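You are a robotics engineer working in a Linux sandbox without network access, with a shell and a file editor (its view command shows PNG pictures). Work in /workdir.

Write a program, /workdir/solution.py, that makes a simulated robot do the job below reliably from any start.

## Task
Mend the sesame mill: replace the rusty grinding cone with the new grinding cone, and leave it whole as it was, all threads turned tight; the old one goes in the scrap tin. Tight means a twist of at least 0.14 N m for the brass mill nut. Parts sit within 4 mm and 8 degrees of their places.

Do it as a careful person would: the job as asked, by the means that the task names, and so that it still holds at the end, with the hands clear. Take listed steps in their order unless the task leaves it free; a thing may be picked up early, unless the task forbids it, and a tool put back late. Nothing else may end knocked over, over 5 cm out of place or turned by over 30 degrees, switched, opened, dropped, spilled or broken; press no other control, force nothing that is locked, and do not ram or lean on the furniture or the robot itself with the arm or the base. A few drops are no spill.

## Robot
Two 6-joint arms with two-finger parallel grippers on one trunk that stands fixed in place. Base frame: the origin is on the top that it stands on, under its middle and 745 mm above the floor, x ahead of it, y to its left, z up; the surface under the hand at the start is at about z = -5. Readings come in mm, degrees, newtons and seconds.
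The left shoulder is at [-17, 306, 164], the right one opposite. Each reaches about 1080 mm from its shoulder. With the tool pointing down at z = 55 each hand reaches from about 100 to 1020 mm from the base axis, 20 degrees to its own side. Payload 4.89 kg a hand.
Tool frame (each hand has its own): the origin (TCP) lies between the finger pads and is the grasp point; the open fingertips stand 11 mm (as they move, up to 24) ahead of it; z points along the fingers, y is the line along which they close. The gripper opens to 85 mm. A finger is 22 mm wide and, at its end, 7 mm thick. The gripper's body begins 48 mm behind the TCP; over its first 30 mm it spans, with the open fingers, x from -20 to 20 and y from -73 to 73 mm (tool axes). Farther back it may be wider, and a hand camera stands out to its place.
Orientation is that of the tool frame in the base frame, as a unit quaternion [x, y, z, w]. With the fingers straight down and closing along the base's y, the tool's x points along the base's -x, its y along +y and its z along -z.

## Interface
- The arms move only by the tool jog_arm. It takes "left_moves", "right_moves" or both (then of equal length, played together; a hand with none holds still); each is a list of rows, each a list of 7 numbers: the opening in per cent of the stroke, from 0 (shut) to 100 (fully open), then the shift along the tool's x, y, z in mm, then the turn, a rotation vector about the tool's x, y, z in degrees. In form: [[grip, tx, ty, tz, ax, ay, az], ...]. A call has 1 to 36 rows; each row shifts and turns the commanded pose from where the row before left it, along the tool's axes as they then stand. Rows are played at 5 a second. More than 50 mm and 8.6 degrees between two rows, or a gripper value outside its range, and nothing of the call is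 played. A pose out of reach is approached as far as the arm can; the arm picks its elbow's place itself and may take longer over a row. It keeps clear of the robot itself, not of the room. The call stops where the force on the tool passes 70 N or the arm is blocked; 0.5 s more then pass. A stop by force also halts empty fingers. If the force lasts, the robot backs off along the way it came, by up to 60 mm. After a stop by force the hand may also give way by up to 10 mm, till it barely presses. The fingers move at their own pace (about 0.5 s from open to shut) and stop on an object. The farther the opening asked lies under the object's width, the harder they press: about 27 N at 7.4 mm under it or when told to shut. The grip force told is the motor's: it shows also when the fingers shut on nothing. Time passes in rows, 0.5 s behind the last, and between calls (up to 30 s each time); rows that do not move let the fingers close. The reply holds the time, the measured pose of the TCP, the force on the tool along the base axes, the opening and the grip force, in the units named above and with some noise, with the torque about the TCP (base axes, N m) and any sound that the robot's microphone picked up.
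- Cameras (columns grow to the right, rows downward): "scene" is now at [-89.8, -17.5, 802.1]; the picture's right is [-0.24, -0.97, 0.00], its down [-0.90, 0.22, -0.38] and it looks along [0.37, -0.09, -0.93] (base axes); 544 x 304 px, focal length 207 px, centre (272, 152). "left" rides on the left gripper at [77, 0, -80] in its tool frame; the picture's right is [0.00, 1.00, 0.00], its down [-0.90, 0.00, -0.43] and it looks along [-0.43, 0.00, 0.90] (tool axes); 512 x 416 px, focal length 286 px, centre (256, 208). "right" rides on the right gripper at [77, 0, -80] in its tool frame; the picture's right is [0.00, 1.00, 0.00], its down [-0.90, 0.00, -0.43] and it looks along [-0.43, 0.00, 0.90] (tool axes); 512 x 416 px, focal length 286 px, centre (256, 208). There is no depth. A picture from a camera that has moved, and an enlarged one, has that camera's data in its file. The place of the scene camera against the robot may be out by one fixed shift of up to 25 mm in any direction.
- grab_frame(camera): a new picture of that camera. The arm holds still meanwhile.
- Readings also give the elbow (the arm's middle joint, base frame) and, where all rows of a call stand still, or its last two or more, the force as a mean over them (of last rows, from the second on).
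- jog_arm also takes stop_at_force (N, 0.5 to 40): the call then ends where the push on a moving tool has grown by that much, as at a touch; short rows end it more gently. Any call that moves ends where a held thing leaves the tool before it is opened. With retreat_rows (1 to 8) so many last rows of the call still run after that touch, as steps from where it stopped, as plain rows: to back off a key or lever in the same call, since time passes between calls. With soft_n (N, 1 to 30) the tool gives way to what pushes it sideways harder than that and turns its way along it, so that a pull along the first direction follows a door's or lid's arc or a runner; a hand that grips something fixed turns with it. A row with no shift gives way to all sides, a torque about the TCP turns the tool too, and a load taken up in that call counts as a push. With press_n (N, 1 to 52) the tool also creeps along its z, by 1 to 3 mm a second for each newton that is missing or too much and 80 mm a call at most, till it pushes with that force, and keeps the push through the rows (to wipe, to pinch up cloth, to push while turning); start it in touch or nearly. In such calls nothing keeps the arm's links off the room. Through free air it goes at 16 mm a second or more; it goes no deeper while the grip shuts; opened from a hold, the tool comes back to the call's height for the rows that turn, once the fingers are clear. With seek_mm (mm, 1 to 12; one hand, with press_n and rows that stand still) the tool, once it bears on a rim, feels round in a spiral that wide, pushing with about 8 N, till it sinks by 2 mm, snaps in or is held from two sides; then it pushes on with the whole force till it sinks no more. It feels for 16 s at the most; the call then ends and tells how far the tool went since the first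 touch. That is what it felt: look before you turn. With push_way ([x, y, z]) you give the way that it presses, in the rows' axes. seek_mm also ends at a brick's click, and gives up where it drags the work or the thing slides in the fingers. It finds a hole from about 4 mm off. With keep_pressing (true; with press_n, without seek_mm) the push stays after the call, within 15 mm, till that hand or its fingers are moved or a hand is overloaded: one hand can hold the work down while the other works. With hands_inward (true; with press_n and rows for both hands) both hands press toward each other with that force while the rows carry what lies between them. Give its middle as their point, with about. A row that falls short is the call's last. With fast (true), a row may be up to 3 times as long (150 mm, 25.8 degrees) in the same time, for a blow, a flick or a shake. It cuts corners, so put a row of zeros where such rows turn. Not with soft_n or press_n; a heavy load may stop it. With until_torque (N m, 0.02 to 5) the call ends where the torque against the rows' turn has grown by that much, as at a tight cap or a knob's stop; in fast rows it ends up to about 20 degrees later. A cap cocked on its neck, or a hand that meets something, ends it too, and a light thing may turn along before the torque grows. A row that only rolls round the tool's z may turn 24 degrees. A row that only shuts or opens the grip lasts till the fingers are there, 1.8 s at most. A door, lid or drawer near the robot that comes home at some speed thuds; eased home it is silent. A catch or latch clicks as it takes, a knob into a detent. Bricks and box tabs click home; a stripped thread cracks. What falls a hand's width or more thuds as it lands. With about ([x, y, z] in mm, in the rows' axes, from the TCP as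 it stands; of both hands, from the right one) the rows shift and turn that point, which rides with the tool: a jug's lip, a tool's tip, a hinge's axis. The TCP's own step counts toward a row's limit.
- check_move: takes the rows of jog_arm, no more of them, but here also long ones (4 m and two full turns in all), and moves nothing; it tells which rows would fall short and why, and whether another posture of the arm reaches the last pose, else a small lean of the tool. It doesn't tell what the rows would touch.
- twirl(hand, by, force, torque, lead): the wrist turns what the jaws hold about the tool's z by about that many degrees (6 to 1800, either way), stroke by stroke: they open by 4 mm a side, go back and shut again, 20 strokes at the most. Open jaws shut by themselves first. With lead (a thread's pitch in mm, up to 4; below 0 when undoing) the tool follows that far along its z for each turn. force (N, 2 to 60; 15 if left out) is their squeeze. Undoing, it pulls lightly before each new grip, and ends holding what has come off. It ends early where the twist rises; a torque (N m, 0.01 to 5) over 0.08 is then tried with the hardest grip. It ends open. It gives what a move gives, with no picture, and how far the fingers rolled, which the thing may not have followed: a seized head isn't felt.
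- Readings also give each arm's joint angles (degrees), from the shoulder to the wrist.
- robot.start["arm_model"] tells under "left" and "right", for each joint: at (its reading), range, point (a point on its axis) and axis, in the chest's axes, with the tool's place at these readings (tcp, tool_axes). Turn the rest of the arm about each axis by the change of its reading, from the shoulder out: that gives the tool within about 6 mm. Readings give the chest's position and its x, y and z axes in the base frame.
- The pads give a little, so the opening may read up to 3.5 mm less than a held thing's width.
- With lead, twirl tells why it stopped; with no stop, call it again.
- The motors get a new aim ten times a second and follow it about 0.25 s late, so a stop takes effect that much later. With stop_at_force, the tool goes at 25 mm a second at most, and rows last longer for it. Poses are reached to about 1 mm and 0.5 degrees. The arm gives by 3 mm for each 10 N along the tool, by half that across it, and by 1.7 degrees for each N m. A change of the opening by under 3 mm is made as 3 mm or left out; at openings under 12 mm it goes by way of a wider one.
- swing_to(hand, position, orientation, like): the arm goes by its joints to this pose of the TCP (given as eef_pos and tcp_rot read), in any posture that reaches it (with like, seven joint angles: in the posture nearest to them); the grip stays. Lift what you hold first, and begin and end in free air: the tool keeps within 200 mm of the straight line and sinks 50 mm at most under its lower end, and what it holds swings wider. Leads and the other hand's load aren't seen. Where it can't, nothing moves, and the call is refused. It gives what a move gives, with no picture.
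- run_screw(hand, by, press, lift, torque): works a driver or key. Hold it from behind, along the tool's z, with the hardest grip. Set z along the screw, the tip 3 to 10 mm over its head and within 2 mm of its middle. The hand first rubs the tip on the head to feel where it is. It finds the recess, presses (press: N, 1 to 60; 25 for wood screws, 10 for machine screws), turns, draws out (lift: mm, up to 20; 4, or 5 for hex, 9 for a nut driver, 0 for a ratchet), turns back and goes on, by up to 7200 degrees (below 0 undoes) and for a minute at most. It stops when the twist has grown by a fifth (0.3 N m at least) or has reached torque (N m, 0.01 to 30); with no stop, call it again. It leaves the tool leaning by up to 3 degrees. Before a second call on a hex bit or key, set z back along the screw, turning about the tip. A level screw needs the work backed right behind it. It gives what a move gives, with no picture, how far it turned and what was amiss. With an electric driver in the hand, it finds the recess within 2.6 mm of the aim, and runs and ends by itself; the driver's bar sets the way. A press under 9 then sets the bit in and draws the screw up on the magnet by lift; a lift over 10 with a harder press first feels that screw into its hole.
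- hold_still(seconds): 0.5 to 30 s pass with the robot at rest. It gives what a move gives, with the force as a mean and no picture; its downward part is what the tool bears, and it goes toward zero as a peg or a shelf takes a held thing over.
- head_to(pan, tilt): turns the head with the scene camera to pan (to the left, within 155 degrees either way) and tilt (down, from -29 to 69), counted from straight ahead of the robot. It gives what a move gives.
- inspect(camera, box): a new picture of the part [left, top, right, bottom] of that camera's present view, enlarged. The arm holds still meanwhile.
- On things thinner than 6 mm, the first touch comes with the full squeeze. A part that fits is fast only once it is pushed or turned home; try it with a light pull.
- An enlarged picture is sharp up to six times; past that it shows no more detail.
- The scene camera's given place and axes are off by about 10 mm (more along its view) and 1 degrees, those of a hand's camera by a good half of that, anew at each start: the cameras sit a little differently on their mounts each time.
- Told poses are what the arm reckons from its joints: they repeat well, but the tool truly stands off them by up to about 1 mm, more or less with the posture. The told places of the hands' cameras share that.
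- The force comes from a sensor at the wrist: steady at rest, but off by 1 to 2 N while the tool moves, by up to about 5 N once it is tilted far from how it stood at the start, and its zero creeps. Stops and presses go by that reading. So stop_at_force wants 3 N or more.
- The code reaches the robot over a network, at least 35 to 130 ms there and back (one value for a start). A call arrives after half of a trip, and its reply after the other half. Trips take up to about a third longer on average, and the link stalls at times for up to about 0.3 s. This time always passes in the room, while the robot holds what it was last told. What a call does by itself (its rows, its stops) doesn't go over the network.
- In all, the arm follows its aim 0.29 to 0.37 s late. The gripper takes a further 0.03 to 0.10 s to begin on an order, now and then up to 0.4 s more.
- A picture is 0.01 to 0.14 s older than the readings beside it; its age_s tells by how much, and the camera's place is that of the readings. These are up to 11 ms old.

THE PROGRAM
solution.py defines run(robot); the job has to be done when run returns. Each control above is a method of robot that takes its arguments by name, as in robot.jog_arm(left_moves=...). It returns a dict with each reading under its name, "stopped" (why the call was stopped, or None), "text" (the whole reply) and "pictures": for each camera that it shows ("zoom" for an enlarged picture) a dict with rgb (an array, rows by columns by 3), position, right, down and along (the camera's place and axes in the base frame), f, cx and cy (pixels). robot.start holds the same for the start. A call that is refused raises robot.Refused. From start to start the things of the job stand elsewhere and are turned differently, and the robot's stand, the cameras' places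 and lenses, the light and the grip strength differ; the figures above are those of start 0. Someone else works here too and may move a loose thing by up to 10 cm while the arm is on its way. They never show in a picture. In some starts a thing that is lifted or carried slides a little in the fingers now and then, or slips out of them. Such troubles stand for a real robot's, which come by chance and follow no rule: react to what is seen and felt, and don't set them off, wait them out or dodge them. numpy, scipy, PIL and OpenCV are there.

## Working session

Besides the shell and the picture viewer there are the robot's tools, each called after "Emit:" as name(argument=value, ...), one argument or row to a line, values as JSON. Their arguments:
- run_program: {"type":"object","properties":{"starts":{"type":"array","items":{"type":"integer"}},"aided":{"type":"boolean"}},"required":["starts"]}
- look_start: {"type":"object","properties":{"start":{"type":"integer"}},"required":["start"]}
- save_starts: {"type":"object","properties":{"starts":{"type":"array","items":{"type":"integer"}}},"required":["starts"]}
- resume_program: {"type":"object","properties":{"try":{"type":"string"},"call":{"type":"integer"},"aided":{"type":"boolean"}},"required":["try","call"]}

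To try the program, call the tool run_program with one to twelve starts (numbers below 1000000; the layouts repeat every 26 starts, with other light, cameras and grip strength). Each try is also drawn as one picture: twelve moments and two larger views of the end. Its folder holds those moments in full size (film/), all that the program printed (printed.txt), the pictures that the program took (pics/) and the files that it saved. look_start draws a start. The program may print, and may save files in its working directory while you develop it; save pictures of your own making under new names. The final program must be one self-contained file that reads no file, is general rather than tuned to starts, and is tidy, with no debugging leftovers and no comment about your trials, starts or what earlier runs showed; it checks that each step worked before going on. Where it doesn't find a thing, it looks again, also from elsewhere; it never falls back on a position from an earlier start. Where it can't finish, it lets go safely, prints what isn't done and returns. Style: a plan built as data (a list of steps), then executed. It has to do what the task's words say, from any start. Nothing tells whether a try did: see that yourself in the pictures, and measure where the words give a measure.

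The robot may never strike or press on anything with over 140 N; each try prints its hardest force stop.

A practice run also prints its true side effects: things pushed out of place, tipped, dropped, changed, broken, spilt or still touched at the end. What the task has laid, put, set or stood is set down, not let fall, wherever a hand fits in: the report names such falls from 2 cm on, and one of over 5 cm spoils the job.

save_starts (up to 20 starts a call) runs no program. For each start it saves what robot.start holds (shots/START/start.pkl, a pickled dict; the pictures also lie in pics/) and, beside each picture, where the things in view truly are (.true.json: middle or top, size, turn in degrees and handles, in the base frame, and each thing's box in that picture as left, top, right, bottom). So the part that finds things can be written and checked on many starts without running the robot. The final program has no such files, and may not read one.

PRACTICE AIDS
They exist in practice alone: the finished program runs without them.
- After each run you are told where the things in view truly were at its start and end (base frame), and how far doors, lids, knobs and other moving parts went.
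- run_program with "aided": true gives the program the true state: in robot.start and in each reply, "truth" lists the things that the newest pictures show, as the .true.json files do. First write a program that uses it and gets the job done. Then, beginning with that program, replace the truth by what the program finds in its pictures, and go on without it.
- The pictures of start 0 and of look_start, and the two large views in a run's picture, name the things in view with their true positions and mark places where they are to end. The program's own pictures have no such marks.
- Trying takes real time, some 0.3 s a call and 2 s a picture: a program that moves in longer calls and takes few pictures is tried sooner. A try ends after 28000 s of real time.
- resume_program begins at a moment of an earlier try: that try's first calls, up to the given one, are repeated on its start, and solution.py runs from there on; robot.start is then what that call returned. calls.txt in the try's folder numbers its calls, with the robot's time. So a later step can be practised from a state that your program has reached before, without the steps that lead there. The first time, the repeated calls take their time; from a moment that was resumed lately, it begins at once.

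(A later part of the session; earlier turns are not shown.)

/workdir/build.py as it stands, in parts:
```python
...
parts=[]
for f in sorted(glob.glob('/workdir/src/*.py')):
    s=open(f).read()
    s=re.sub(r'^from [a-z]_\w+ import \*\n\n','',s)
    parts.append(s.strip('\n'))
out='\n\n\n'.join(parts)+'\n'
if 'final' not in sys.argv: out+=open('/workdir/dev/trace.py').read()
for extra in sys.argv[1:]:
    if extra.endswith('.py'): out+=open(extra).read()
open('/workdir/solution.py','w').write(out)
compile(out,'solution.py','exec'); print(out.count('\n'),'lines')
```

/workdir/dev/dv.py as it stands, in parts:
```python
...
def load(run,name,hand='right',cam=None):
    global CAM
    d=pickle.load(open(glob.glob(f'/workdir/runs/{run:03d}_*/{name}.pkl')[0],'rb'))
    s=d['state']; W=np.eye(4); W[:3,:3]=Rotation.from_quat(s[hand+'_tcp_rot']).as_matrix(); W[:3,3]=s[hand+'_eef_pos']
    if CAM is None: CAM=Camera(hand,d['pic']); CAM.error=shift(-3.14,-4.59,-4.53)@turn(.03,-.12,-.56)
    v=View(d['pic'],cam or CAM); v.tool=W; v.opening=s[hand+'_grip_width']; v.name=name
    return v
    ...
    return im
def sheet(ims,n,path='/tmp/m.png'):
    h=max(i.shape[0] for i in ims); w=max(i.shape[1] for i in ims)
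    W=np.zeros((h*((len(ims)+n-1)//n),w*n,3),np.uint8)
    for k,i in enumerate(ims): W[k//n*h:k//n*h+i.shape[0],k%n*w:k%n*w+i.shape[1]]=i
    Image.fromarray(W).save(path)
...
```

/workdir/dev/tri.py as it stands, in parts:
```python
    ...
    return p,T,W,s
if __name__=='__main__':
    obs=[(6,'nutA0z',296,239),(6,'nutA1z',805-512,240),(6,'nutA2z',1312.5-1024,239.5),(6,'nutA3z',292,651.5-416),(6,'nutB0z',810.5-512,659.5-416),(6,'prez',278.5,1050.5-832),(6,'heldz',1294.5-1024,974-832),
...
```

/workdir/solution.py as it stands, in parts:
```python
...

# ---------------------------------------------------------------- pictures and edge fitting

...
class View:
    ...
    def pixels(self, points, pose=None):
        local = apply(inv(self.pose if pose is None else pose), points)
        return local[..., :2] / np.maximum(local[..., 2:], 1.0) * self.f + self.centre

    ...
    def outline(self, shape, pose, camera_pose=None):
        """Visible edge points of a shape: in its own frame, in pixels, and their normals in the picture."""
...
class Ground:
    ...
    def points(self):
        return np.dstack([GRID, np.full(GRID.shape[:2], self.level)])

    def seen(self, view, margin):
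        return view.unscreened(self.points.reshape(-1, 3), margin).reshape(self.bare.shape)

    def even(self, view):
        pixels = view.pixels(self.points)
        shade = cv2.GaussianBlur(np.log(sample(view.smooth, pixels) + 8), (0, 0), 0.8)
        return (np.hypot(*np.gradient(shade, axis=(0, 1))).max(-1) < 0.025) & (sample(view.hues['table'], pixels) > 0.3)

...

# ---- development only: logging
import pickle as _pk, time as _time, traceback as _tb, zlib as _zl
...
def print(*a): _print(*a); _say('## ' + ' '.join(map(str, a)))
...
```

```bash
cd /workdir && cut -c1-210 runs/014_start2/log.txt
```

```text
> find(mill)
     #1 grab_frame {'camera': 'scene'} 
          TRUE sesame mill ([159.0, 80.0, 96.0], -110.0, 0)
          TRUE new grinding cone ([292.0, -113.0, 47.0], 59.0, 0)
          TRUE mill crank ([144.0, 39.0, 184.0], -110.0, 4)
          TRUE brass mill nut ([159.0, 80.0, 189.0], -110.0, 0)
          TRUE rusty grinding cone ([159.0, 80.0, 130.0], -110.0, 0)
          TRUE scrap tin ([73.0, -162.0, 1.0], -119.0, None)
          TRUE sesame mill leaflet ([480.0, 145.0, 129.0], -94.0, 0)
          TRUE shed crock ([554.0, -545.0, 73.0], -91.0, 0)
     #2 inspect {'camera': 'scene', 'box': [182, 131, 332, 214]} 
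  match(., [(166.21 95.22 -5.00 y0.0 t0.0) ..12], 25, [10 ..6]) = [(161.69 91.48 9.29 y73.6 t0.0), 0.44]
  measure(scene, mill, [(166.21 95.22 -5.00 y0.0 t0.0) ..12], 25) = [(161.69 91.48 9.29 y73.6 t0.0), 0.44]
     #3 inspect {'camera': 'scene', 'box': [394, 22, 544, 106]} 
  match(., [(686.97 -664.46 -5.00 y0.0 t0.0) ..12], 25, [10 ..6]) = [(706.28 -681.26 -5.87 y131.2 t0.0), 0.20]
  measure(scene, mill, [(686.97 -664.46 -5.00 y0.0 t0.0) ..12], 25) = [(706.28 -681.26 -5.87 y131.2 t0.0), 0.20]
  spot(scene, mill, [None]) = True
     #4 inspect {'camera': 'scene', 'box': [181, 111, 326, 192]} 
  match(., [(161.69 91.48 177.79 y73.6 t0.0) ..60], 6, [5 ..6]) = [(160.82 88.22 182.40 y-111.1 t2.7), 0.50]
  measure(scene, crank, [(161.69 91.48 177.79 y73.6 t0.0) ..60], 6) = [(160.82 88.22 182.40 y-111.1 t2.7), 0.50]
> find(scrap tin)
     #5 grab_frame {'camera': 'scene'} 
     #6 inspect {'camera': 'scene', 'box': [263, 171, 401, 248]} 
  match(., [(75.80 -158.04 -5.00 y0.0 t0.0) ..12], 25, [10 ..6]) = [(74.42 -158.23 0.82 y60.8 t0.0), 0.71]
  measure(scene, scrap tin, [(75.80 -158.04 -5.00 y0.0 t0.0) ..12], 25) = [(74.42 -158.23 0.82 y60.8 t0.0), 0.71]
  spot(scene, scrap tin, [None]) = True
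     #7 grab_frame {'camera': 'scene'} 
> find(new cone)
     #8 inspect {'camera': 'scene', 'box': [76, 40, 294, 161]} 
     #9 inspect {'camera': 'scene', 'box': [76, 137, 294, 258]} 
     #10 inspect {'camera': 'scene', 'box': [250, 40, 468, 161]} 
     #11 inspect {'camera': 'scene', 'box': [250, 137, 468, 258]} 
     #12 inspect {'camera': 'scene', 'box': [275, 116, 366, 166]} 
  match(., [(305.58 -109.09 -5.00 y0.0 t0.0) ..6], 25, [10 ..6]) = [(290.49 -104.87 26.44 y60.1 t0.0), 0.65]
  match(., [(256.34 -109.09 23.94 y180.0 t100.0) ..24], 25, [10 ..6]) = [(283.37 -105.19 27.42 y166.1 t104.0), 0.17]
  measure(scene, new cone, [(305.58 -109.09 -5.00 y0.0 t0.0) ..30], 25) = [(290.49 -104.87 26.44 y60.1 t0.0), 0.65]
  spot(scene, new cone, [[76.2, 39.5, 293.8, 161.1] ..4]) = True
## Done: find the mill, the scrap tin and the new cone.
     #13 grab_frame {'camera': 'scene'} 
     #14 inspect {'camera': 'scene', 'box': [172, 123, 342, 218]} 
  match(., [(161.69 91.48 9.29 y-106.4 t0.0)], 45, [10 ..6]) = [(158.25 89.76 21.89 y-108.9 t0.0), 0.53]
  measure(scene, mill, [(161.69 91.48 9.29 y-106.4 t0.0)], 45) = [(158.25 89.76 21.89 y-108.9 t0.0), 0.53]
> travel((161.69 91.48 379.09 y-116.1 t180.0), [(161.69 91.48 379.09 y-116.1 t180.0) ..5])
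     #15 t12.0 jog_ r14 g100  [161.5, 91.9, 378.8] F[-0.3, -0.1, 0.1] M[0.01, -0.04, 0.0] w85.1 f0.1 r0.0  
     #16 grab_frame {'camera': 'right'} 
  match(., [(161.69 91.48 9.29 y-118.4 t0.0) ..7], 60, [10 ..6]) = [(156.46 88.04 -7.05 y-110.7 t1.5), 0.73]
> travel((156.46 88.04 267.75 y-25.8 t180.0), [(156.46 88.04 362.75 y-115.8 t180.0) ..5])
     #17 t15.6 jog_ r13 g100  [157.0, 87.8, 267.6] F[-0.1, 0.2, 0.6] M[-0.03, 0.02, 0.02] w85.1 f0.0 r-90.2  
          TRUE scrap tin ([73.0, -162.0, 12.0], -119.0, 0)
     #18 grab_frame {'camera': 'right'} 
          TRUE scrap tin ([73.0, -162.0, 1.0], -119.0, None)
          TRUE scrap tin ([73.0, -162.0, 12.0], -119.0, 0)
  match(., [(156.46 88.04 -7.05 y-122.7 t0.0) ..7], 30, [10 ..6]) = [(152.20 78.38 -8.48 y-110.5 t0.9), 0.77]
> travel((176.67 128.96 270.40 y-83.9 t158.0), [(152.20 78.38 361.32 y-115.8 t180.0) ..5])
     #19 t19.1 jog_ r13 g100  [176.6, 128.9, 270.8] F[-0.1, -0.4, 0.3] M[0.05, -0.03, -0.01] w85.1 f0.1 r-29.9  
          TRUE scrap tin ([73.0, -162.0, 1.0], -119.0, None)
          TRUE scrap tin ([73.0, -162.0, 12.0], -119.0, 0)
     #20 grab_frame {'camera': 'right'} 
          TRUE scrap tin ([73.0, -162.0, 1.0], -119.0, None)
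          TRUE scrap tin ([73.0, -162.0, 12.0], -119.0, 0)
  match(., [(152.20 78.38 -8.48 y-122.5 t0.0) ..7], 30, [10 ..6]) = [(153.75 84.13 -10.97 y-110.7 t0.4), 0.85]
> travel((129.40 33.49 267.91 y-147.6 t158.0), [(153.75 84.13 358.83 y-115.7 t180.0) ..5])
     #21 t23.3 jog_ r16 g100  [129.2, 33.4, 267.3] F[-0.2, 0.2, 0.3] M[-0.07, -0.02, -0.02] w85.1 f0.1 r30.0  
          TRUE scrap tin ([73.0, -162.0, 1.0], -119.0, None)
          TRUE scrap tin ([73.0, -162.0, 12.0], -119.0, 0)
     #22 grab_frame {'camera': 'right'} 
          TRUE scrap tin ([73.0, -162.0, 1.0], -119.0, None)
          TRUE scrap tin ([73.0, -162.0, 12.0], -119.0, 0)
  match(., [(153.75 84.13 -10.97 y-122.7 t0.0) ..7], 30, [10 ..6]) = [(162.68 90.33 -6.09 y-110.4 t0.7), 0.76]
> travel((162.68 90.33 268.71 y153.7 t180.0), [(162.68 90.33 363.71 y-116.3 t180.0) ..5])
     #23 t28.1 jog_ r19 g100  [163.4, 90.7, 268.8] F[-0.2, 0.0, 0.5] M[-0.02, -0.03, 0.0] w85.1 f0.0 r90.1  
          TRUE scrap tin ([73.0, -162.0, 1.0], -119.0, None)
          TRUE scrap tin ([73.0, -162.0, 12.0], -119.0, 0)
     #24 grab_frame {'camera': 'right'} 
          TRUE scrap tin ([73.0, -162.0, 1.0], -119.0, None)
          TRUE scrap tin ([73.0, -162.0, 12.0], -119.0, 0)
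  match(., [(162.68 90.33 -6.09 y-122.4 t0.0) ..7], 30, [10 ..6]) = [(167.02 82.15 -7.08 y-110.8 t0.4), 0.73]
  calibrate() = None err [-2.51 -5.03 -7.89] [-0.33 -0.31 -0.47] mill (159.75 80.74 -3.22 y-110.4 t0.0)
## Done: measure the mill.
> take(nut, [(300.00 -10.00 -3.22 y0.0 t0.0) ..12])
> reach_for(nut, [(300.00 -10.00 -3.22 y0.0 t0.0) ..12])
  choose_grasp(nut, [(300.00 -10.00 -3.22 y0.0 t0.0) ..12]) = (0.00 0.00 29.00 y-90.0 t180.0)
> travel((159.75 80.74 264.78 y153.5 t180.0), [(159.75 80.74 209.78 y33.5 t180.0) ..11])
     #25 t30.3 jog_ r2 g56  [160.2, 80.6, 264.6] F[-0.4, 0.6, 0.7] M[-0.08, -0.04, 0.0] w47.9 f0.0 r89.9  
          TRUE scrap tin ([73.0, -162.0, 1.0], -119.0, None)
          TRUE scrap tin ([73.0, -162.0, 12.0], -119.0, 0)
> confirm(nut)
> confirm(mill)
     #26 inspect {'camera': 'right', 'box': [113, 50, 397, 281]} 
          TRUE scrap tin ([73.0, -162.0, 1.0], -119.0, None)
          TRUE scrap tin ([73.0, -162.0, 12.0], -119.0, 0)
  match(., [(159.75 80.74 -3.22 y-110.4 t0.0), (159.75 80.74 -3.22 y-115.4 t0.0), (159.75 80.74 -3.22 y-105.4 t0.0)], 12, [10 ..6]) = [(159.91 80.33 -3.22 y-110.4 t0.0), 0.77]
  measure(right, mill, [(159.75 80.74 -3.22 y-110.4 t0.0), (159.75 80.74 -3.22 y-115.4 t0.0), (159.75 80.74 -3.22 y-105.4 t0.0)], 12) = [(159.91 80.33 -3.22 y-110.4 t0.0), 0.77]
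  confirm(mill) = True
     #27 inspect {'camera': 'right', 'box': [216, 184, 306, 257]} 
          TRUE scrap tin ([73.0, -162.0, 1.0], -119.0, None)
          TRUE scrap tin ([73.0, -162.0, 12.0], -119.0, 0)
  match(., [(159.91 80.33 180.78 y-110.4 t0.0)], 4, [5 ..6]) = [(159.79 80.41 180.26 y-111.0 t0.1), 0.90]
  measure(right, nut, [(159.91 80.33 180.78 y-110.4 t0.0)], 4) = [(159.79 80.41 180.26 y-111.0 t0.1), 0.90]
  confirm(nut) = True
  choose_grasp(nut, [(300.00 -10.00 -3.22 y0.0 t0.0) ..12]) = (0.00 0.00 29.00 y-90.0 t180.0)
> travel((159.78 80.34 264.26 y153.5 t180.0), [(159.78 80.34 209.26 y33.5 t180.0) ..11])
     #28 t31.9 jog_ r2 g56  [159.5, 79.5, 264.6] F[-0.2, 0.7, 0.1] M[-0.1, -0.01, 0.0] w47.9 f0.1 r89.9  
          TRUE scrap tin ([73.0, -162.0, 1.0], -119.0, None)
          TRUE scrap tin ([73.0, -162.0, 12.0], -119.0, 0)
     #29 t33.0 jog_ r2 g56  [159.6, 79.8, 231.6] F[-0.2, 0.1, 0.2] M[-0.01, -0.02, 0.02] w47.9 f0.0 r89.9  
          TRUE scrap tin ([73.0, -162.0, 1.0], -119.0, None)
          TRUE scrap tin ([73.0, -162.0, 12.0], -119.0, 0)
     #30 t34.6 jog_ r1 g56 {'stop_at_force': 10.0} [159.4, 80.0, 209.1] F[-0.5, 0.1, 0.6] M[-0.03, -0.06, 0.0] w47.9 f0.1 r89.9  
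          TRUE scrap tin ([73.0, -162.0, 1.0], -119.0, None)
          TRUE scrap tin ([73.0, -162.0, 12.0], -119.0, 0)
> unscrew()
     #31 t35.9 jog_ r2 g48  [159.4, 80.0, 209.1] F[-0.7, 0.1, 0.4] M[-0.02, -0.11, 0.01] w41.2 f0.0 r89.9  
          TRUE scrap tin ([73.0, -162.0, 1.0], -119.0, None)
          TRUE scrap tin ([73.0, -162.0, 12.0], -119.0, 0)
     #32 t37.2 jog_ r3 g48  [159.4, 80.0, 209.0] F[-0.4, -0.2, 0.3] M[0.03, -0.04, 0.0] w41.2 f0.0 r155.1  
          TRUE scrap tin ([73.0, -162.0, 1.0], -119.0, None)
          TRUE scrap tin ([73.0, -162.0, 12.0], -119.0, 0)
     #33 t38.1 jog_ r1 g48  [160.3, 81.0, 210.1] F[-0.3, -0.3, -0.1] M[0.05, -0.05, 0.0] w41.2 f0.1 r154.9  
          TRUE scrap tin ([73.0, -162.0, 1.0], -119.0, None)
          TRUE scrap tin ([73.0, -162.0, 12.0], -119.0, 0)
     #34 t39.0 jog_ r1 g48  [160.3, 80.9, 210.0] F[-0.4, -0.1, 0.0] M[0.01, -0.04, 0.0] w41.2 f0.0 r154.9  
          TRUE scrap tin ([73.0, -162.0, 1.0], -119.0, None)
          TRUE scrap tin ([73.0, -162.0, 12.0], -119.0, 0)
     #35 t39.9 jog_ r1 g48  [160.5, 80.3, 209.9] F[-0.2, -0.4, -0.1] M[0.06, -0.03, -0.01] w41.2 f0.1 r154.8  
          TRUE scrap tin ([73.0, -162.0, 1.0], -119.0, None)
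          TRUE scrap tin ([73.0, -162.0, 12.0], -119.0, 0)
     #36 t41.2 jog_ r3 g48  [160.5, 80.3, 209.9] F[-0.4, -0.5, 0.4] M[0.08, -0.05, 0.0] w41.2 f0.0 r154.8  
          TRUE scrap tin ([73.0, -162.0, 1.0], -119.0, None)
          TRUE scrap tin ([73.0, -162.0, 12.0], -119.0, 0)
     #37 t42.5 jog_ r2 g0  [159.3, 80.1, 210.0] F[-0.6, -0.1, 0.9] M[0.02, -0.02, 0.16] w28.1 f36.6 r154.6  
          TRUE sesame mill ([159.0, 80.0, 96.0], -111.0, 0)
          TRUE mill crank ([144.0, 39.0, 184.0], -111.0, 4)
          TRUE brass mill nut ([159.0, 80.0, 189.0], -111.0, 0)
          TRUE rusty grinding cone ([159.0, 80.0, 130.0], -111.0, 0)
          TRUE scrap tin ([73.0, -162.0, 1.0], -119.0, None)
          TRUE scrap tin ([73.0, -162.0, 12.0], -119.0, 0)
     #38 t46.2 jog_ r15 g0  [159.5, 80.3, 211.1] F[-0.5, -0.2, 0.2] M[0.06, -0.04, -0.03] w27.7 f37.1 r-154.8  
          TRUE brass mill nut ([159.0, 80.0, 190.0], -164.0, 0)
          TRUE rusty grinding cone ([159.0, 80.0, 130.0], -111.0, 1)
          TRUE scrap tin ([73.0, -162.0, 1.0], -119.0, None)
          TRUE scrap tin ([73.0, -162.0, 12.0], -119.0, 0)
     #39 t47.7 jog_ r4 g0  [159.5, 80.3, 211.2] F[-0.2, -0.2, -6.0] M[0.07, -0.06, 0.0] w27.7 f36.4 r-154.8  
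          TRUE scrap tin ([73.0, -162.0, 1.0], -119.0, None)
          TRUE scrap tin ([73.0, -162.0, 12.0], -119.0, 0)
  comes_off([-0.4, -0.5, 0.4]) = False
     #40 t49.5 jog_ r2 g48  [159.5, 80.3, 211.1] F[-0.5, -0.5, 0.5] M[0.08, -0.05, -0.01] w40.9 f0.1 r-154.8  
          TRUE scrap tin ([73.0, -162.0, 1.0], -119.0, None)
          TRUE scrap tin ([73.0, -162.0, 12.0], -119.0, 0)
     #41 t53.2 jog_ r15 g48  [160.2, 80.3, 212.8] F[-0.4, 0.0, 0.2] M[0.0, -0.05, 0.01] w40.9 f0.0 r154.8  
          TRUE scrap tin ([73.0, -162.0, 1.0], -119.0, None)
          TRUE scrap tin ([73.0, -162.0, 12.0], -119.0, 0)
     #42 t54.1 jog_ r1 g48  [159.9, 80.2, 211.6] F[-0.2, 0.0, -0.2] M[-0.02, -0.03, -0.01] w40.9 f0.1 r154.6  
          TRUE scrap tin ([73.0, -162.0, 1.0], -119.0, None)
          TRUE scrap tin ([73.0, -162.0, 12.0], -119.0, 0)
     #43 t55.4 jog_ r3 g48  [160.0, 80.2, 211.6] F[0.0, -0.2, -0.4] M[0.02, 0.0, 0.0] w40.9 f0.1 r154.6  
          TRUE scrap tin ([73.0, -162.0, 1.0], -119.0, None)
          TRUE scrap tin ([73.0, -162.0, 12.0], -119.0, 0)
     #44 t56.9 jog_ r2 g30  [159.5, 80.1, 211.8] F[-3.7, -1.3, 0.2] M[0.08, -0.01, 0.01] w27.7 f17.6 r154.6  
          TRUE brass mill nut ([159.0, 80.0, 190.0], -158.0, 0)
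          TRUE scrap tin ([73.0, -162.0, 1.0], -119.0, None)
          TRUE scrap tin ([73.0, -162.0, 12.0], -119.0, 0)
     #45 t60.6 jog_ r15 g30  [159.5, 80.3, 212.9] F[-3.6, -0.7, 0.0] M[-0.01, 0.01, -0.03] w27.7 f17.7 r-155.2  
          TRUE brass mill nut ([159.0, 80.0, 191.0], 151.0, 0)
          TRUE scrap tin ([73.0, -162.0, 1.0], -119.0, None)
          TRUE scrap tin ([73.0, -162.0, 12.0], -119.0, 0)
     #46 t62.1 jog_ r4 g30  [159.5, 80.3, 212.9] F[-3.3, 0.3, -4.4] M[0.03, -0.02, -0.03] w27.7 f18.5 r-155.4  
          TRUE scrap tin ([73.0, -162.0, 1.0], -119.0, None)
          TRUE scrap tin ([73.0, -162.0, 12.0], -119.0, 0)
  comes_off([0.0, -0.2, -0.4]) = False
     #47 t63.8 jog_ r2 g48  [159.5, 80.3, 212.8] F[-0.2, 0.0, 0.2] M[-0.01, -0.01, -0.01] w41.2 f0.1 r-155.4  
          TRUE scrap tin ([73.0, -162.0, 1.0], -119.0, None)
          TRUE scrap tin ([73.0, -162.0, 12.0], -119.0, 0)
     #48 t67.5 jog_ r15 g48  [160.0, 80.3, 214.9] F[0.0, -0.6, 0.3] M[0.08, 0.0, -0.01] w41.2 f0.2 r155.0  
          TRUE scrap tin ([73.0, -162.0, 1.0], -119.0, None)
          TRUE scrap tin ([73.0, -162.0, 12.0], -119.0, 0)
     #49 t68.4 jog_ r1 g48  [160.1, 80.3, 212.5] F[-0.5, 0.1, 0.4] M[-0.02, -0.07, -0.01] w41.2 f0.2 r154.8  
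          TRUE scrap tin ([73.0, -162.0, 1.0], -119.0, None)
          TRUE scrap tin ([73.0, -162.0, 12.0], -119.0, 0)
     #50 t69.7 jog_ r3 g48  [160.1, 80.3, 212.6] F[-0.2, 0.0, 0.3] M[-0.01, -0.03, 0.0] w41.2 f0.0 r154.8  
          TRUE scrap tin ([73.0, -162.0, 1.0], -119.0, None)
          TRUE scrap tin ([73.0, -162.0, 12.0], -119.0, 0)
     #51 t71.2 jog_ r2 g30  [159.3, 80.3, 212.8] F[-3.8, -0.6, 0.3] M[0.0, -0.03, 0.01] w27.7 f17.9 r154.7  
          TRUE brass mill nut ([159.0, 80.0, 191.0], 157.0, 0)
          TRUE scrap tin ([73.0, -162.0, 1.0], -119.0, None)
          TRUE scrap tin ([73.0, -162.0, 12.0], -119.0, 0)
     #52 t74.9 jog_ r15 g30  [159.5, 80.2, 213.6] F[-3.4, -0.5, -0.1] M[0.08, -0.01, -0.02] w27.7 f17.7 r-155.1  
          TRUE brass mill nut ([159.0, 80.0, 192.0], 107.0, 0)
          TRUE scrap tin ([73.0, -162.0, 1.0], -119.0, None)
          TRUE scrap tin ([73.0, -162.0, 12.0], -119.0, 0)
     #53 t76.5 jog_ r4 g30  [159.5, 80.2, 213.7] F[-3.1, 0.8, -5.1] M[0.07, -0.04, -0.02] w27.7 f17.9 r-155.2  
          TRUE scrap tin ([73.0, -162.0, 1.0], -119.0, None)
          TRUE scrap tin ([73.0, -162.0, 12.0], -119.0, 0)
  comes_off([-0.2, 0.0, 0.3]) = False
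     #54 t78.2 jog_ r2 g48  [159.4, 80.2, 213.6] F[-0.3, -0.1, 0.2] M[0.03, -0.04, 0.01] w41.2 f0.2 r-155.1  
          TRUE scrap tin ([73.0, -162.0, 1.0], -119.0, None)
          TRUE scrap tin ([73.0, -162.0, 12.0], -119.0, 0)
     #55 t81.9 jog_ r15 g48  [160.5, 80.3, 216.6] F[-0.5, 0.2, 0.3] M[-0.04, -0.07, -0.02] w41.2 f0.0 r154.8  
          TRUE scrap tin ([73.0, -162.0, 1.0], -119.0, None)
          TRUE scrap tin ([73.0, -162.0, 12.0], -119.0, 0)
     #56 t82.8 jog_ r1 g48  [160.5, 80.3, 214.4] F[-0.4, -0.4, 0.2] M[0.05, -0.06, 0.0] w41.2 f0.0 r154.8  
          TRUE scrap tin ([73.0, -162.0, 1.0], -119.0, None)
          TRUE scrap tin ([73.0, -162.0, 12.0], -119.0, 0)
     #57 t84.1 jog_ r3 g48  [160.5, 80.4, 214.5] F[-0.2, 0.5, 0.0] M[-0.07, -0.01, -0.01] w41.2 f0.0 r154.8  
          TRUE scrap tin ([73.0, -162.0, 1.0], -119.0, None)
          TRUE scrap tin ([73.0, -162.0, 12.0], -119.0, 0)
     #58 t85.6 jog_ r2 g30  [159.7, 80.3, 214.2] F[-3.3, -1.2, 0.0] M[0.04, -0.01, 0.0] w27.7 f17.5 r154.7  
          TRUE brass mill nut ([159.0, 80.0, 192.0], 112.0, 0)
          TRUE scrap tin ([73.0, -162.0, 1.0], -119.0, None)
          TRUE scrap tin ([73.0, -162.0, 12.0], -119.0, 0)
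     #59 t89.3 jog_ r15 g30  [159.6, 80.3, 215.8] F[-3.8, -0.5, 0.6] M[0.03, -0.11, -0.03] w27.7 f17.7 r-154.9  
          TRUE brass mill nut ([159.0, 80.0, 193.0], 61.0, 0)
          TRUE scrap tin ([73.0, -162.0, 1.0], -119.0, None)
          TRUE scrap tin ([73.0, -162.0, 12.0], -119.0, 0)
     #60 t90.8 jog_ r4 g30  [159.6, 80.3, 215.8] F[-3.2, 0.6, -4.5] M[0.04, -0.11, -0.03] w27.7 f17.7 r-155.0  
          TRUE scrap tin ([73.0, -162.0, 1.0], -119.0, None)
          TRUE scrap tin ([73.0, -162.0, 12.0], -119.0, 0)
  comes_off([-0.2, 0.5, 0.0]) = False
     #61 t92.5 jog_ r2 g48  [159.6, 80.3, 215.8] F[-0.6, -0.1, 0.2] M[0.01, -0.08, 0.0] w41.2 f0.1 r-155.0  
          TRUE scrap tin ([73.0, -162.0, 1.0], -119.0, None)
          TRUE scrap tin ([73.0, -162.0, 12.0], -119.0, 0)
     #62 t96.3 jog_ r15 g48  [160.6, 80.5, 217.7] F[-0.3, -0.1, -0.2] M[0.01, -0.05, 0.0] w41.2 f0.0 r154.9  
          TRUE scrap tin ([73.0, -162.0, 1.0], -119.0, None)
          TRUE scrap tin ([73.0, -162.0, 12.0], -119.0, 0)
     #63 t97.2 jog_ r1 g48  [160.6, 80.4, 215.6] F[0.0, 0.0, -0.1] M[0.0, 0.0, 0.0] w41.2 f0.1 r155.0  
          TRUE scrap tin ([73.0, -162.0, 1.0], -119.0, None)
          TRUE scrap tin ([73.0, -162.0, 12.0], -119.0, 0)
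     #64 t98.2 jog_ r1 g48  [159.5, 80.3, 214.5] F[-0.4, -0.1, -0.1] M[0.02, -0.05, 0.01] w41.2 f0.1 r155.1  
          TRUE scrap tin ([73.0, -162.0, 1.0], -119.0, None)
          TRUE scrap tin ([73.0, -162.0, 12.0], -119.0, 0)
     #65 t99.5 jog_ r3 g48  [159.7, 80.3, 214.7] F[-0.5, -0.4, 0.2] M[0.07, -0.08, 0.0] w41.2 f0.1 r155.0  
          TRUE scrap tin ([73.0, -162.0, 1.0], -119.0, None)
          TRUE scrap tin ([73.0, -162.0, 12.0], -119.0, 0)
     #66 t101.0 jog_ r2 g30  [159.4, 80.2, 214.9] F[-3.3, -0.7, 0.5] M[0.01, 0.02, 0.01] w27.7 f17.3 r155.0  
          TRUE brass mill nut ([159.0, 80.0, 193.0], 67.0, 0)
          TRUE scrap tin ([73.0, -162.0, 1.0], -119.0, None)
          TRUE scrap tin ([73.0, -162.0, 12.0], -119.0, 0)
     #67 t104.7 jog_ r15 g30  [159.7, 80.4, 215.9] F[-4.1, -0.7, 0.8] M[0.02, -0.07, -0.04] w27.7 f17.7 r-154.8  
          TRUE brass mill nut ([159.0, 80.0, 194.0], 16.0, 0)
          TRUE scrap tin ([73.0, -162.0, 1.0], -119.0, None)
          TRUE scrap tin ([73.0, -162.0, 12.0], -119.0, 0)
     #68 t106.2 jog_ r4 g30  [159.7, 80.4, 215.9] F[-0.4, 0.2, -5.8] M[0.02, -0.04, -0.02] w27.7 f17.7 r-154.9  
          TRUE scrap tin ([73.0, -162.0, 1.0], -119.0, None)
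          TRUE scrap tin ([73.0, -162.0, 12.0], -119.0, 0)
  comes_off([-0.5, -0.4, 0.2]) = False
     #69 t107.9 jog_ r2 g48  [159.6, 80.4, 215.9] F[-0.2, -0.2, 0.3] M[0.03, -0.02, -0.01] w41.2 f0.0 r-154.9  
          TRUE scrap tin ([73.0, -162.0, 1.0], -119.0, None)
          TRUE scrap tin ([73.0, -162.0, 12.0], -119.0, 0)
     #70 t111.7 jog_ r15 g48  [160.1, 80.1, 218.2] F[-0.3, 0.1, 0.1] M[-0.01, -0.04, -0.02] w41.2 f0.2 r154.9  
          TRUE scrap tin ([73.0, -162.0, 1.0], -119.0, None)
          TRUE scrap tin ([73.0, -162.0, 12.0], -119.0, 0)
     #71 t112.6 jog_ r1 g48  [160.1, 80.3, 215.7] F[-0.4, 0.1, 0.5] M[-0.01, -0.05, 0.01] w41.2 f0.1 r154.8  
          TRUE scrap tin ([73.0, -162.0, 1.0], -119.0, None)
          TRUE scrap tin ([73.0, -162.0, 12.0], -119.0, 0)
     #72 t113.9 jog_ r3 g48  [160.2, 80.3, 215.8] F[-0.7, -0.1, 0.4] M[0.02, -0.08, 0.0] w41.2 f0.0 r154.8  
          TRUE scrap tin ([73.0, -162.0, 1.0], -119.0, None)
          TRUE scrap tin ([73.0, -162.0, 12.0], -119.0, 0)
     #73 t115.4 jog_ r2 g30  [159.6, 80.2, 216.0] F[-4.2, -0.7, 0.6] M[-0.01, -0.08, 0.0] w27.7 f17.7 r154.8  
          TRUE brass mill nut ([159.0, 80.0, 194.0], 21.0, 0)
          TRUE scrap tin ([73.0, -162.0, 1.0], -119.0, None)
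          TRUE scrap tin ([73.0, -162.0, 12.0], -119.0, 0)
     #74 t119.1 jog_ r15 g30  [159.7, 80.5, 217.3] F[-3.9, 0.0, -1.5] M[-0.02, -0.02, -0.03] w27.7 f17.7 r-155.1  
          TRUE brass mill nut ([159.0, 80.0, 195.0], -29.0, 0)
          TRUE scrap tin ([73.0, -162.0, 1.0], -119.0, None)
          TRUE scrap tin ([73.0, -162.0, 12.0], -119.0, 0)
     #75 t120.6 jog_ r4 g30  [159.7, 80.5, 217.4] F[-3.7, 0.3, -4.3] M[0.02, -0.04, -0.03] w27.7 f17.4 r-155.2  
          TRUE scrap tin ([73.0, -162.0, 1.0], -119.0, None)
          TRUE scrap tin ([73.0, -162.0, 12.0], -119.0, 0)
  comes_off([-0.7, -0.1, 0.4]) = False
     #76 t122.3 jog_ r2 g48  [159.6, 80.5, 217.3] F[-0.1, 0.0, 0.2] M[-0.01, -0.01, 0.0] w41.2 f0.0 r-155.2  
          TRUE scrap tin ([73.0, -162.0, 1.0], -119.0, None)
          TRUE scrap tin ([73.0, -162.0, 12.0], -119.0, 0)
     #77 t126.1 jog_ r15 g48  [160.2, 80.4, 219.7] F[-0.5, 0.5, 0.3] M[-0.09, -0.06, 0.0] w41.2 f0.0 r155.0  
          TRUE scrap tin ([73.0, -162.0, 1.0], -119.0, None)
          TRUE scrap tin ([73.0, -162.0, 12.0], -119.0, 0)
     #78 t127.0 jog_ r1 g48  [160.3, 80.5, 217.6] F[-0.3, 0.3, 0.4] M[-0.04, -0.04, 0.0] w41.2 f0.0 r154.8  
          TRUE scrap tin ([73.0, -162.0, 1.0], -119.0, None)
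          TRUE scrap tin ([73.0, -162.0, 12.0], -119.0, 0)
     #79 t128.3 jog_ r3 g48  [160.3, 80.5, 217.7] F[-0.3, 0.1, 0.4] M[-0.02, -0.04, -0.01] w41.2 f0.2 r154.8  
          TRUE scrap tin ([73.0, -162.0, 1.0], -119.0, None)
          TRUE scrap tin ([73.0, -162.0, 12.0], -119.0, 0)
     #80 t129.8 jog_ r2 g30  [159.7, 80.3, 217.7] F[-3.8, -0.9, 0.8] M[0.03, -0.08, -0.01] w27.7 f17.3 r154.8  
          TRUE brass mill nut ([159.0, 80.0, 195.0], -23.0, 0)
          TRUE scrap tin ([73.0, -162.0, 1.0], -119.0, None)
          TRUE scrap tin ([73.0, -162.0, 12.0], -119.0, 0)
     #81 t133.5 jog_ r15 g30  [159.9, 80.4, 219.0] F[-1.0, -0.2, 0.6] M[0.03, -0.05, -0.01] w27.7 f18.0 r-155.1  
          TRUE brass mill nut ([160.0, 80.0, 196.0], -73.0, 0)
          TRUE scrap tin ([73.0, -162.0, 1.0], -119.0, None)
          TRUE scrap tin ([73.0, -162.0, 12.0], -119.0, 0)
     #82 t135.0 jog_ r4 g30  [160.0, 80.3, 220.6] F[-0.6, -0.7, 0.2] M[0.08, -0.08, -0.01] w27.7 f17.7 r-154.9  
          TRUE brass mill nut ([160.0, 80.0, 198.0], -73.0, 0)
          TRUE scrap tin ([73.0, -162.0, 1.0], -119.0, None)
          TRUE scrap tin ([73.0, -162.0, 12.0], -119.0, 0)
     #83 t136.5 jog_ r4 g30  [160.2, 80.3, 222.4] F[0.2, -0.5, -0.3] M[0.06, 0.02, -0.02] w27.7 f18.3 r-154.9  
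          TRUE brass mill nut ([160.0, 80.0, 200.0], -73.0, 0)
          TRUE scrap tin ([73.0, -162.0, 1.0], -119.0, None)
          TRUE scrap tin ([73.0, -162.0, 12.0], -119.0, 0)
  comes_off([-0.3, 0.1, 0.4]) = True
     #84 t137.6 jog_ r2 g0  [160.1, 80.3, 222.8] F[-0.3, 0.0, 0.0] M[0.01, -0.02, -0.01] w27.7 f35.8 r-154.9  
          TRUE scrap tin ([73.0, -162.0, 1.0], -119.0, None)
          TRUE scrap tin ([73.0, -162.0, 12.0], -119.0, 0)
     #85 t138.7 jog_ r2 g0  [159.8, 80.5, 246.3] F[0.1, 0.1, -0.5] M[-0.01, 0.02, 0.0] w27.7 f35.8 r-154.9  
          TRUE brass mill nut ([160.0, 80.0, 224.0], -73.0, 0)
          TRUE scrap tin ([73.0, -162.0, 1.0], -119.0, None)
          TRUE scrap tin ([73.0, -162.0, 12.0], -119.0, 0)
> put(nut, on the table)
     #86 inspect {'camera': 'right', 'box': [199, 224, 328, 329]} 
          TRUE scrap tin ([73.0, -162.0, 1.0], -119.0, None)
          TRUE scrap tin ([73.0, -162.0, 12.0], -119.0, 0)
  match(., [(159.88 80.49 215.84 y-160.5 t0.4) ..9], 6, [5 ..6], (159.80 80.50 246.30 y38.5 t179.9)) = [(160.15 80.25 215.56 y-160.5 t0.3), 0.97]
  measure_hold() = None hold [ 0.14  0.36 30.74] rv [ 0.22 -0.07]
> travel((300.01 -9.59 72.52 y-40.9 t179.8), [(300.01 -9.59 27.52 y-40.9 t179.8)])
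     #87 t143.9 jog_ r20 g0  [300.3, -9.2, 73.0] F[-0.7, -0.4, 0.1] M[0.05, -0.09, 0.02] w27.7 f36.2 r-95.9  
          TRUE brass mill nut ([300.0, -9.0, 50.0], -153.0, 0)
          TRUE scrap tin ([73.0, -162.0, 1.0], -119.0, None)
          TRUE scrap tin ([73.0, -162.0, 12.0], -119.0, 0)
     #88 inspect {'camera': 'right', 'box': [200, 224, 329, 329]} 
          TRUE scrap tin ([73.0, -162.0, 1.0], -119.0, None)
          TRUE scrap tin ([73.0, -162.0, 12.0], -119.0, 0)
  match(., [(300.29 -9.61 42.26 y120.2 t0.0) ..9], 6, [5 ..6], (300.30 -9.20 73.00 y-40.7 t179.8)) = [(300.36 -9.38 42.08 y120.2 t0.2), 0.96]
  measure_hold() = None hold [ 0.05  0.14 30.93] rv [0.04 0.04]
     #89 grab_frame {'camera': 'right'} 
          TRUE scrap tin ([73.0, -162.0, 1.0], -119.0, None)
          TRUE scrap tin ([73.0, -162.0, 12.0], -119.0, 0)
     #90 inspect {'camera': 'right', 'box': [200, 224, 329, 329]} 
          TRUE scrap tin ([73.0, -162.0, 1.0], -119.0, None)
          TRUE scrap tin ([73.0, -162.0, 12.0], -119.0, 0)
  match(., [(300.36 -9.38 42.08 y120.2 t0.2) ..9], 6, [5 ..6], (300.30 -9.20 73.00 y-40.7 t179.8)) = [(300.38 -9.32 42.19 y120.2 t0.2), 0.96]
  measure_hold() = None hold [2.000e-02 8.000e-02 3.081e+01] rv [0.01 0.06]
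> travel((285.05 5.10 72.59 y-40.9 t179.9), [(285.05 5.10 27.59 y-40.9 t179.9)])
     #91 t145.5 jog_ r2 g0  [285.8, 5.9, 72.9] F[0.0, -0.6, 0.1] M[0.08, 0.01, 0.0] w27.7 f35.5 r-93.3  
          TRUE brass mill nut ([286.0, 6.0, 50.0], -153.0, 0)
          TRUE scrap tin ([73.0, -162.0, 1.0], -119.0, None)
          TRUE scrap tin ([73.0, -162.0, 12.0], -119.0, 0)
     #92 inspect {'camera': 'right', 'box': [200, 224, 328, 329]} 
          TRUE scrap tin ([73.0, -162.0, 1.0], -119.0, None)
          TRUE scrap tin ([73.0, -162.0, 12.0], -119.0, 0)
  match(., [(285.88 5.78 42.09 y120.2 t0.2) ..9], 6, [5 ..6], (285.80 5.90 72.90 y-40.7 t179.8)) = [(285.84 5.63 41.80 y120.2 t0.1), 0.95]
  measure_hold() = None hold [ 0.09  0.23 31.1 ] rv [0.13 0.02]
     #93 grab_frame {'camera': 'right'} 
          TRUE scrap tin ([73.0, -162.0, 1.0], -119.0, None)
          TRUE scrap tin ([73.0, -162.0, 12.0], -119.0, 0)
     #94 inspect {'camera': 'right', 'box': [200, 224, 329, 328]} 
          TRUE scrap tin ([73.0, -162.0, 1.0], -119.0, None)
          TRUE scrap tin ([73.0, -162.0, 12.0], -119.0, 0)
  match(., [(285.84 5.63 41.80 y120.2 t0.1) ..9], 6, [5 ..6], (285.80 5.90 72.90 y-40.7 t179.8)) = [(285.83 5.52 41.79 y120.2 t0.1), 0.96]
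  measure_hold() = None hold [ 0.15  0.31 31.11] rv [ 0.1  -0.01]
> travel((210.22 -84.70 72.89 y-70.9 t179.9), [(210.22 -84.70 27.89 y-70.9 t179.9)])
     #95 t150.8 jog_ r19 g0  [209.9, -84.8, 73.1] F[-0.4, -0.1, -0.3] M[0.01, -0.06, 0.01] w27.7 f35.8 r-64.4  
          TRUE brass mill nut ([210.0, -84.0, 50.0], 177.0, 0)
          TRUE scrap tin ([73.0, -162.0, 1.0], -119.0, None)
          TRUE scrap tin ([73.0, -162.0, 12.0], -119.0, 0)
     #96 inspect {'camera': 'right', 'box': [200, 223, 329, 328]} 
          TRUE scrap tin ([73.0, -162.0, 1.0], -119.0, None)
          TRUE scrap tin ([73.0, -162.0, 12.0], -119.0, 0)
  match(., [(209.83 -85.02 41.99 y89.9 t0.3) ..9], 6, [5 ..6], (209.90 -84.80 73.10 y-71.0 t179.7)) = [(210.08 -84.68 42.48 y89.9 t0.4), 0.93]
  measure_hold() = None hold [-0.08 -0.04 30.62] rv [0.1  0.08]
     #97 grab_frame {'camera': 'right'} 
          TRUE brass mill nut ([210.0, -84.0, 51.0], 177.0, 0)
          TRUE scrap tin ([73.0, -162.0, 1.0], -119.0, None)
          TRUE scrap tin ([73.0, -162.0, 12.0], -119.0, 0)
     #98 inspect {'camera': 'right', 'box': [199, 224, 328, 329]} 
          TRUE scrap tin ([73.0, -162.0, 1.0], -119.0, None)
          TRUE scrap tin ([73.0, -162.0, 12.0], -119.0, 0)
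  match(., [(210.08 -84.68 42.48 y89.9 t0.4) ..9], 6, [5 ..6], (209.90 -84.80 73.10 y-71.0 t179.7)) = [(210.08 -84.71 42.49 y89.9 t0.4), 0.93]
  measure_hold() = None hold [-6.000e-02 -3.000e-02  3.061e+01] rv [0.07 0.09]
> travel((345.02 -250.02 72.39 y-100.9 t179.9), [(345.02 -250.02 27.39 y-100.9 t179.9)])
     #99 t156.0 jog_ r19 g0  [345.3, -249.9, 72.3] F[-0.3, -0.2, 0.0] M[0.02, -0.04, 0.0] w27.7 f35.9 r-72.2  
          TRUE brass mill nut ([345.0, -249.0, 50.0], 147.0, 0)
          TRUE scrap tin ([73.0, -162.0, 1.0], -119.0, None)
          TRUE scrap tin ([73.0, -162.0, 12.0], -119.0, 0)
     #100 inspect {'camera': 'right', 'box': [199, 224, 328, 329]} 
          TRUE scrap tin ([73.0, -162.0, 1.0], -119.0, None)
          TRUE scrap tin ([73.0, -162.0, 12.0], -119.0, 0)
  match(., [(345.34 -249.76 41.69 y60.1 t0.2) ..9], 6, [5 ..6], (345.30 -249.90 72.30 y-100.9 t179.8)) = [(345.17 -249.52 41.56 y60.1 t0.1), 0.93]
  measure_hold() = None hold [-0.27  0.19 30.74] rv [-0.03  0.09]
     #101 grab_frame {'camera': 'right'} 
          TRUE scrap tin ([73.0, -162.0, 1.0], -119.0, None)
          TRUE scrap tin ([73.0, -162.0, 12.0], -119.0, 0)
     #102 inspect {'camera': 'right', 'box': [200, 225, 329, 329]} 
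          TRUE scrap tin ([73.0, -162.0, 1.0], -119.0, None)
          TRUE scrap tin ([73.0, -162.0, 12.0], -119.0, 0)
  match(., [(345.17 -249.52 41.56 y60.1 t0.1) ..9], 6, [5 ..6], (345.30 -249.90 72.30 y-100.9 t179.8)) = [(345.15 -249.47 41.54 y60.1 t0.2), 0.93]
  measure_hold() = None hold [-0.31  0.22 30.76] rv [-0.    0.08]
> travel((285.41 20.00 72.54 y-40.9 t179.9), [(285.41 20.00 27.54 y-40.9 t179.9)])
     #103 jog_arm REFUSED row 6 steps farther than a row can; nothing moved
## Setback: jog_arm was refused: row 6 steps farther than a row can; nothing moved.
## Not done: unscrew the nut and lay it aside; lift off the crank and lay it aside; put the rusty cone in the scrap tin; fit the new cone; fit the crank; set the nut on the spindle; turn the nut tight; take the
## calls 103 cpu 12
```

```bash
cd /workdir && cat > dev/rp.py <<'E'
"""offline replay: ns, bench, ev = replay(run_dir, upto, current=False); ev lists (call no, view, shape, poses, args, result) of every match"""
import sys, pickle, glob, os, cv2, numpy as np, re, io, contextlib
from PIL import Image
def rundir(r,s=None): return sorted(glob.glob(f'/workdir/runs/{int(r):03d}_start{"*" if s is None else s}'))[0]
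def unpack(rep):
    rep=dict(rep); rep['pictures']={k:{**p,'rgb':cv2.imdecode(p['rgb'],1)} for k,p in rep['pictures'].items()}; return rep
class End(BaseException): pass
class Fake:
    class Refused(Exception): pass
    def __init__(s,rec,upto): s.rec=rec; s.n=0; s.upto=upto; s.start=unpack(rec[0][2])
    def __getattr__(s,name):
        def call(**k):
            if s.n>=min(s.upto,len(s.rec)-1): raise End()
            s.n+=1; nm,k0,rep=s.rec[s.n]
            if nm!=name: print('diverged at',s.n,nm,name); raise End()
            if isinstance(rep,str): raise s.Refused(rep)
            return unpack(rep)
        return call
def source():
    return '\n\n'.join(re.sub(r'^from [a-z]_\w+ import \*\n\n','',open(f).read()) for f in sorted(glob.glob('/workdir/src/*.py')))
def replay(d,upto=10**9,current=False):
    src=source() if current else open(d+'/solution.py').read().split('# ---- development only')[0]
    ns={'print':lambda *a:None}; exec(compile(src,'sol','exec'),ns); rob=Fake(pickle.load(open(d+'/rec.pkl','rb')),upto); ev=[]; views={}; B=[]
    m=ns['match']
    def match(view,shape,poses,*a,**k):
        r=m(view,shape,poses,*a,**k); ev.append(dict(n=view.n,view=view,shape=shape,poses=poses,args=a,res=r,err=view.camera.error.copy())); return r
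    ns['match']=match; pic=ns['Bench'].picture
    def picture(b,*a,**k):
        if not B: B.append(b)
        v=pic(b,*a,**k); v.n=rob.n; views[rob.n]=v; return v
    ns['Bench'].picture=picture
    try: ns['run'](rob)
    except End: pass
    ns['match']=m
    return ns,B[0],ev,views
def draw(view,items,k=1,text=''):
    im=cv2.resize(view.rgb,None,fx=k,fy=k,interpolation=cv2.INTER_CUBIC if k>1 else cv2.INTER_AREA)
    for j,(shape,pose) in enumerate(items):
        _,px,_=view.outline(shape,pose)
        for u,v in (px+.5)*k-.5: cv2.circle(im,(int(round(u)),int(round(v))),1,[(0,255,0),(255,0,255),(0,255,255),(255,0,0)][j%4],-1)
    cv2.putText(im,text,(5,15),0,.5,(255,0,0),1)
    return im
def drawev(e,k=1,tag=''):
    v=e['view']; old=v.camera.error; v.camera.error=e['err']; im=draw(v,[(e['shape'],e['res'][0])],k,f"{tag}#{e['n']} {e['res'][1]:.2f}"); v.camera.error=old; return im
def sheet(ims,n,path='/tmp/m.png'):
    h=max(i.shape[0] for i in ims); w=max(i.shape[1] for i in ims)
    W=np.zeros((h*((len(ims)+n-1)//n),w*min(n,len(ims)),3),np.uint8)
    for k,i in enumerate(ims): W[k//n*h:k//n*h+i.shape[0],k%n*w:k%n*w+i.shape[1]]=i
    Image.fromarray(W).save(path)
if __name__=='__main__':
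    mode=sys.argv[1]; d=rundir(sys.argv[2],sys.argv[3]); N=[int(x) for x in sys.argv[4:]]; k=1 if len(N)<=6 else .75
    if mode=='raw':
        rec=pickle.load(open(d+'/rec.pkl','rb')); ims=[]
        for n in N:
            im=cv2.resize(list(unpack(rec[n][2])['pictures'].values())[0]['rgb'],None,fx=k,fy=k,interpolation=cv2.INTER_AREA); cv2.putText(im,f'#{n}',(5,15),0,.5,(255,0,0),1); ims.append(im)
    else:
        ns,b,ev,views=replay(d,max(N),mode=='cur'); ims=[drawev(e,k) for e in ev if e['n'] in N]
    sheet(ims,3 if k==1 else 4)
E
cat > /tmp/g.py <<'E'
import sys; sys.path.insert(0,'/workdir/dev')
from rp import *
ns,b,ev,V=replay(rundir(14),101); ims=[]
for n in (89,97,101):
    v=V[n]; im=v.rgb.copy(); G=b.ground; bad=G.seen(v,15)&~G.even(v)
    for u in v.pixels(G.points[bad]): cv2.circle(im,(int(u[0]),int(u[1])),1,(255,0,0),-1)
    ims.append(im)
ims+=[drawev(e) for e in ev if e['n'] in (2,4,14)]
sheet(ims,3)
E
python /tmp/g.py
```

```text
(no output)
```

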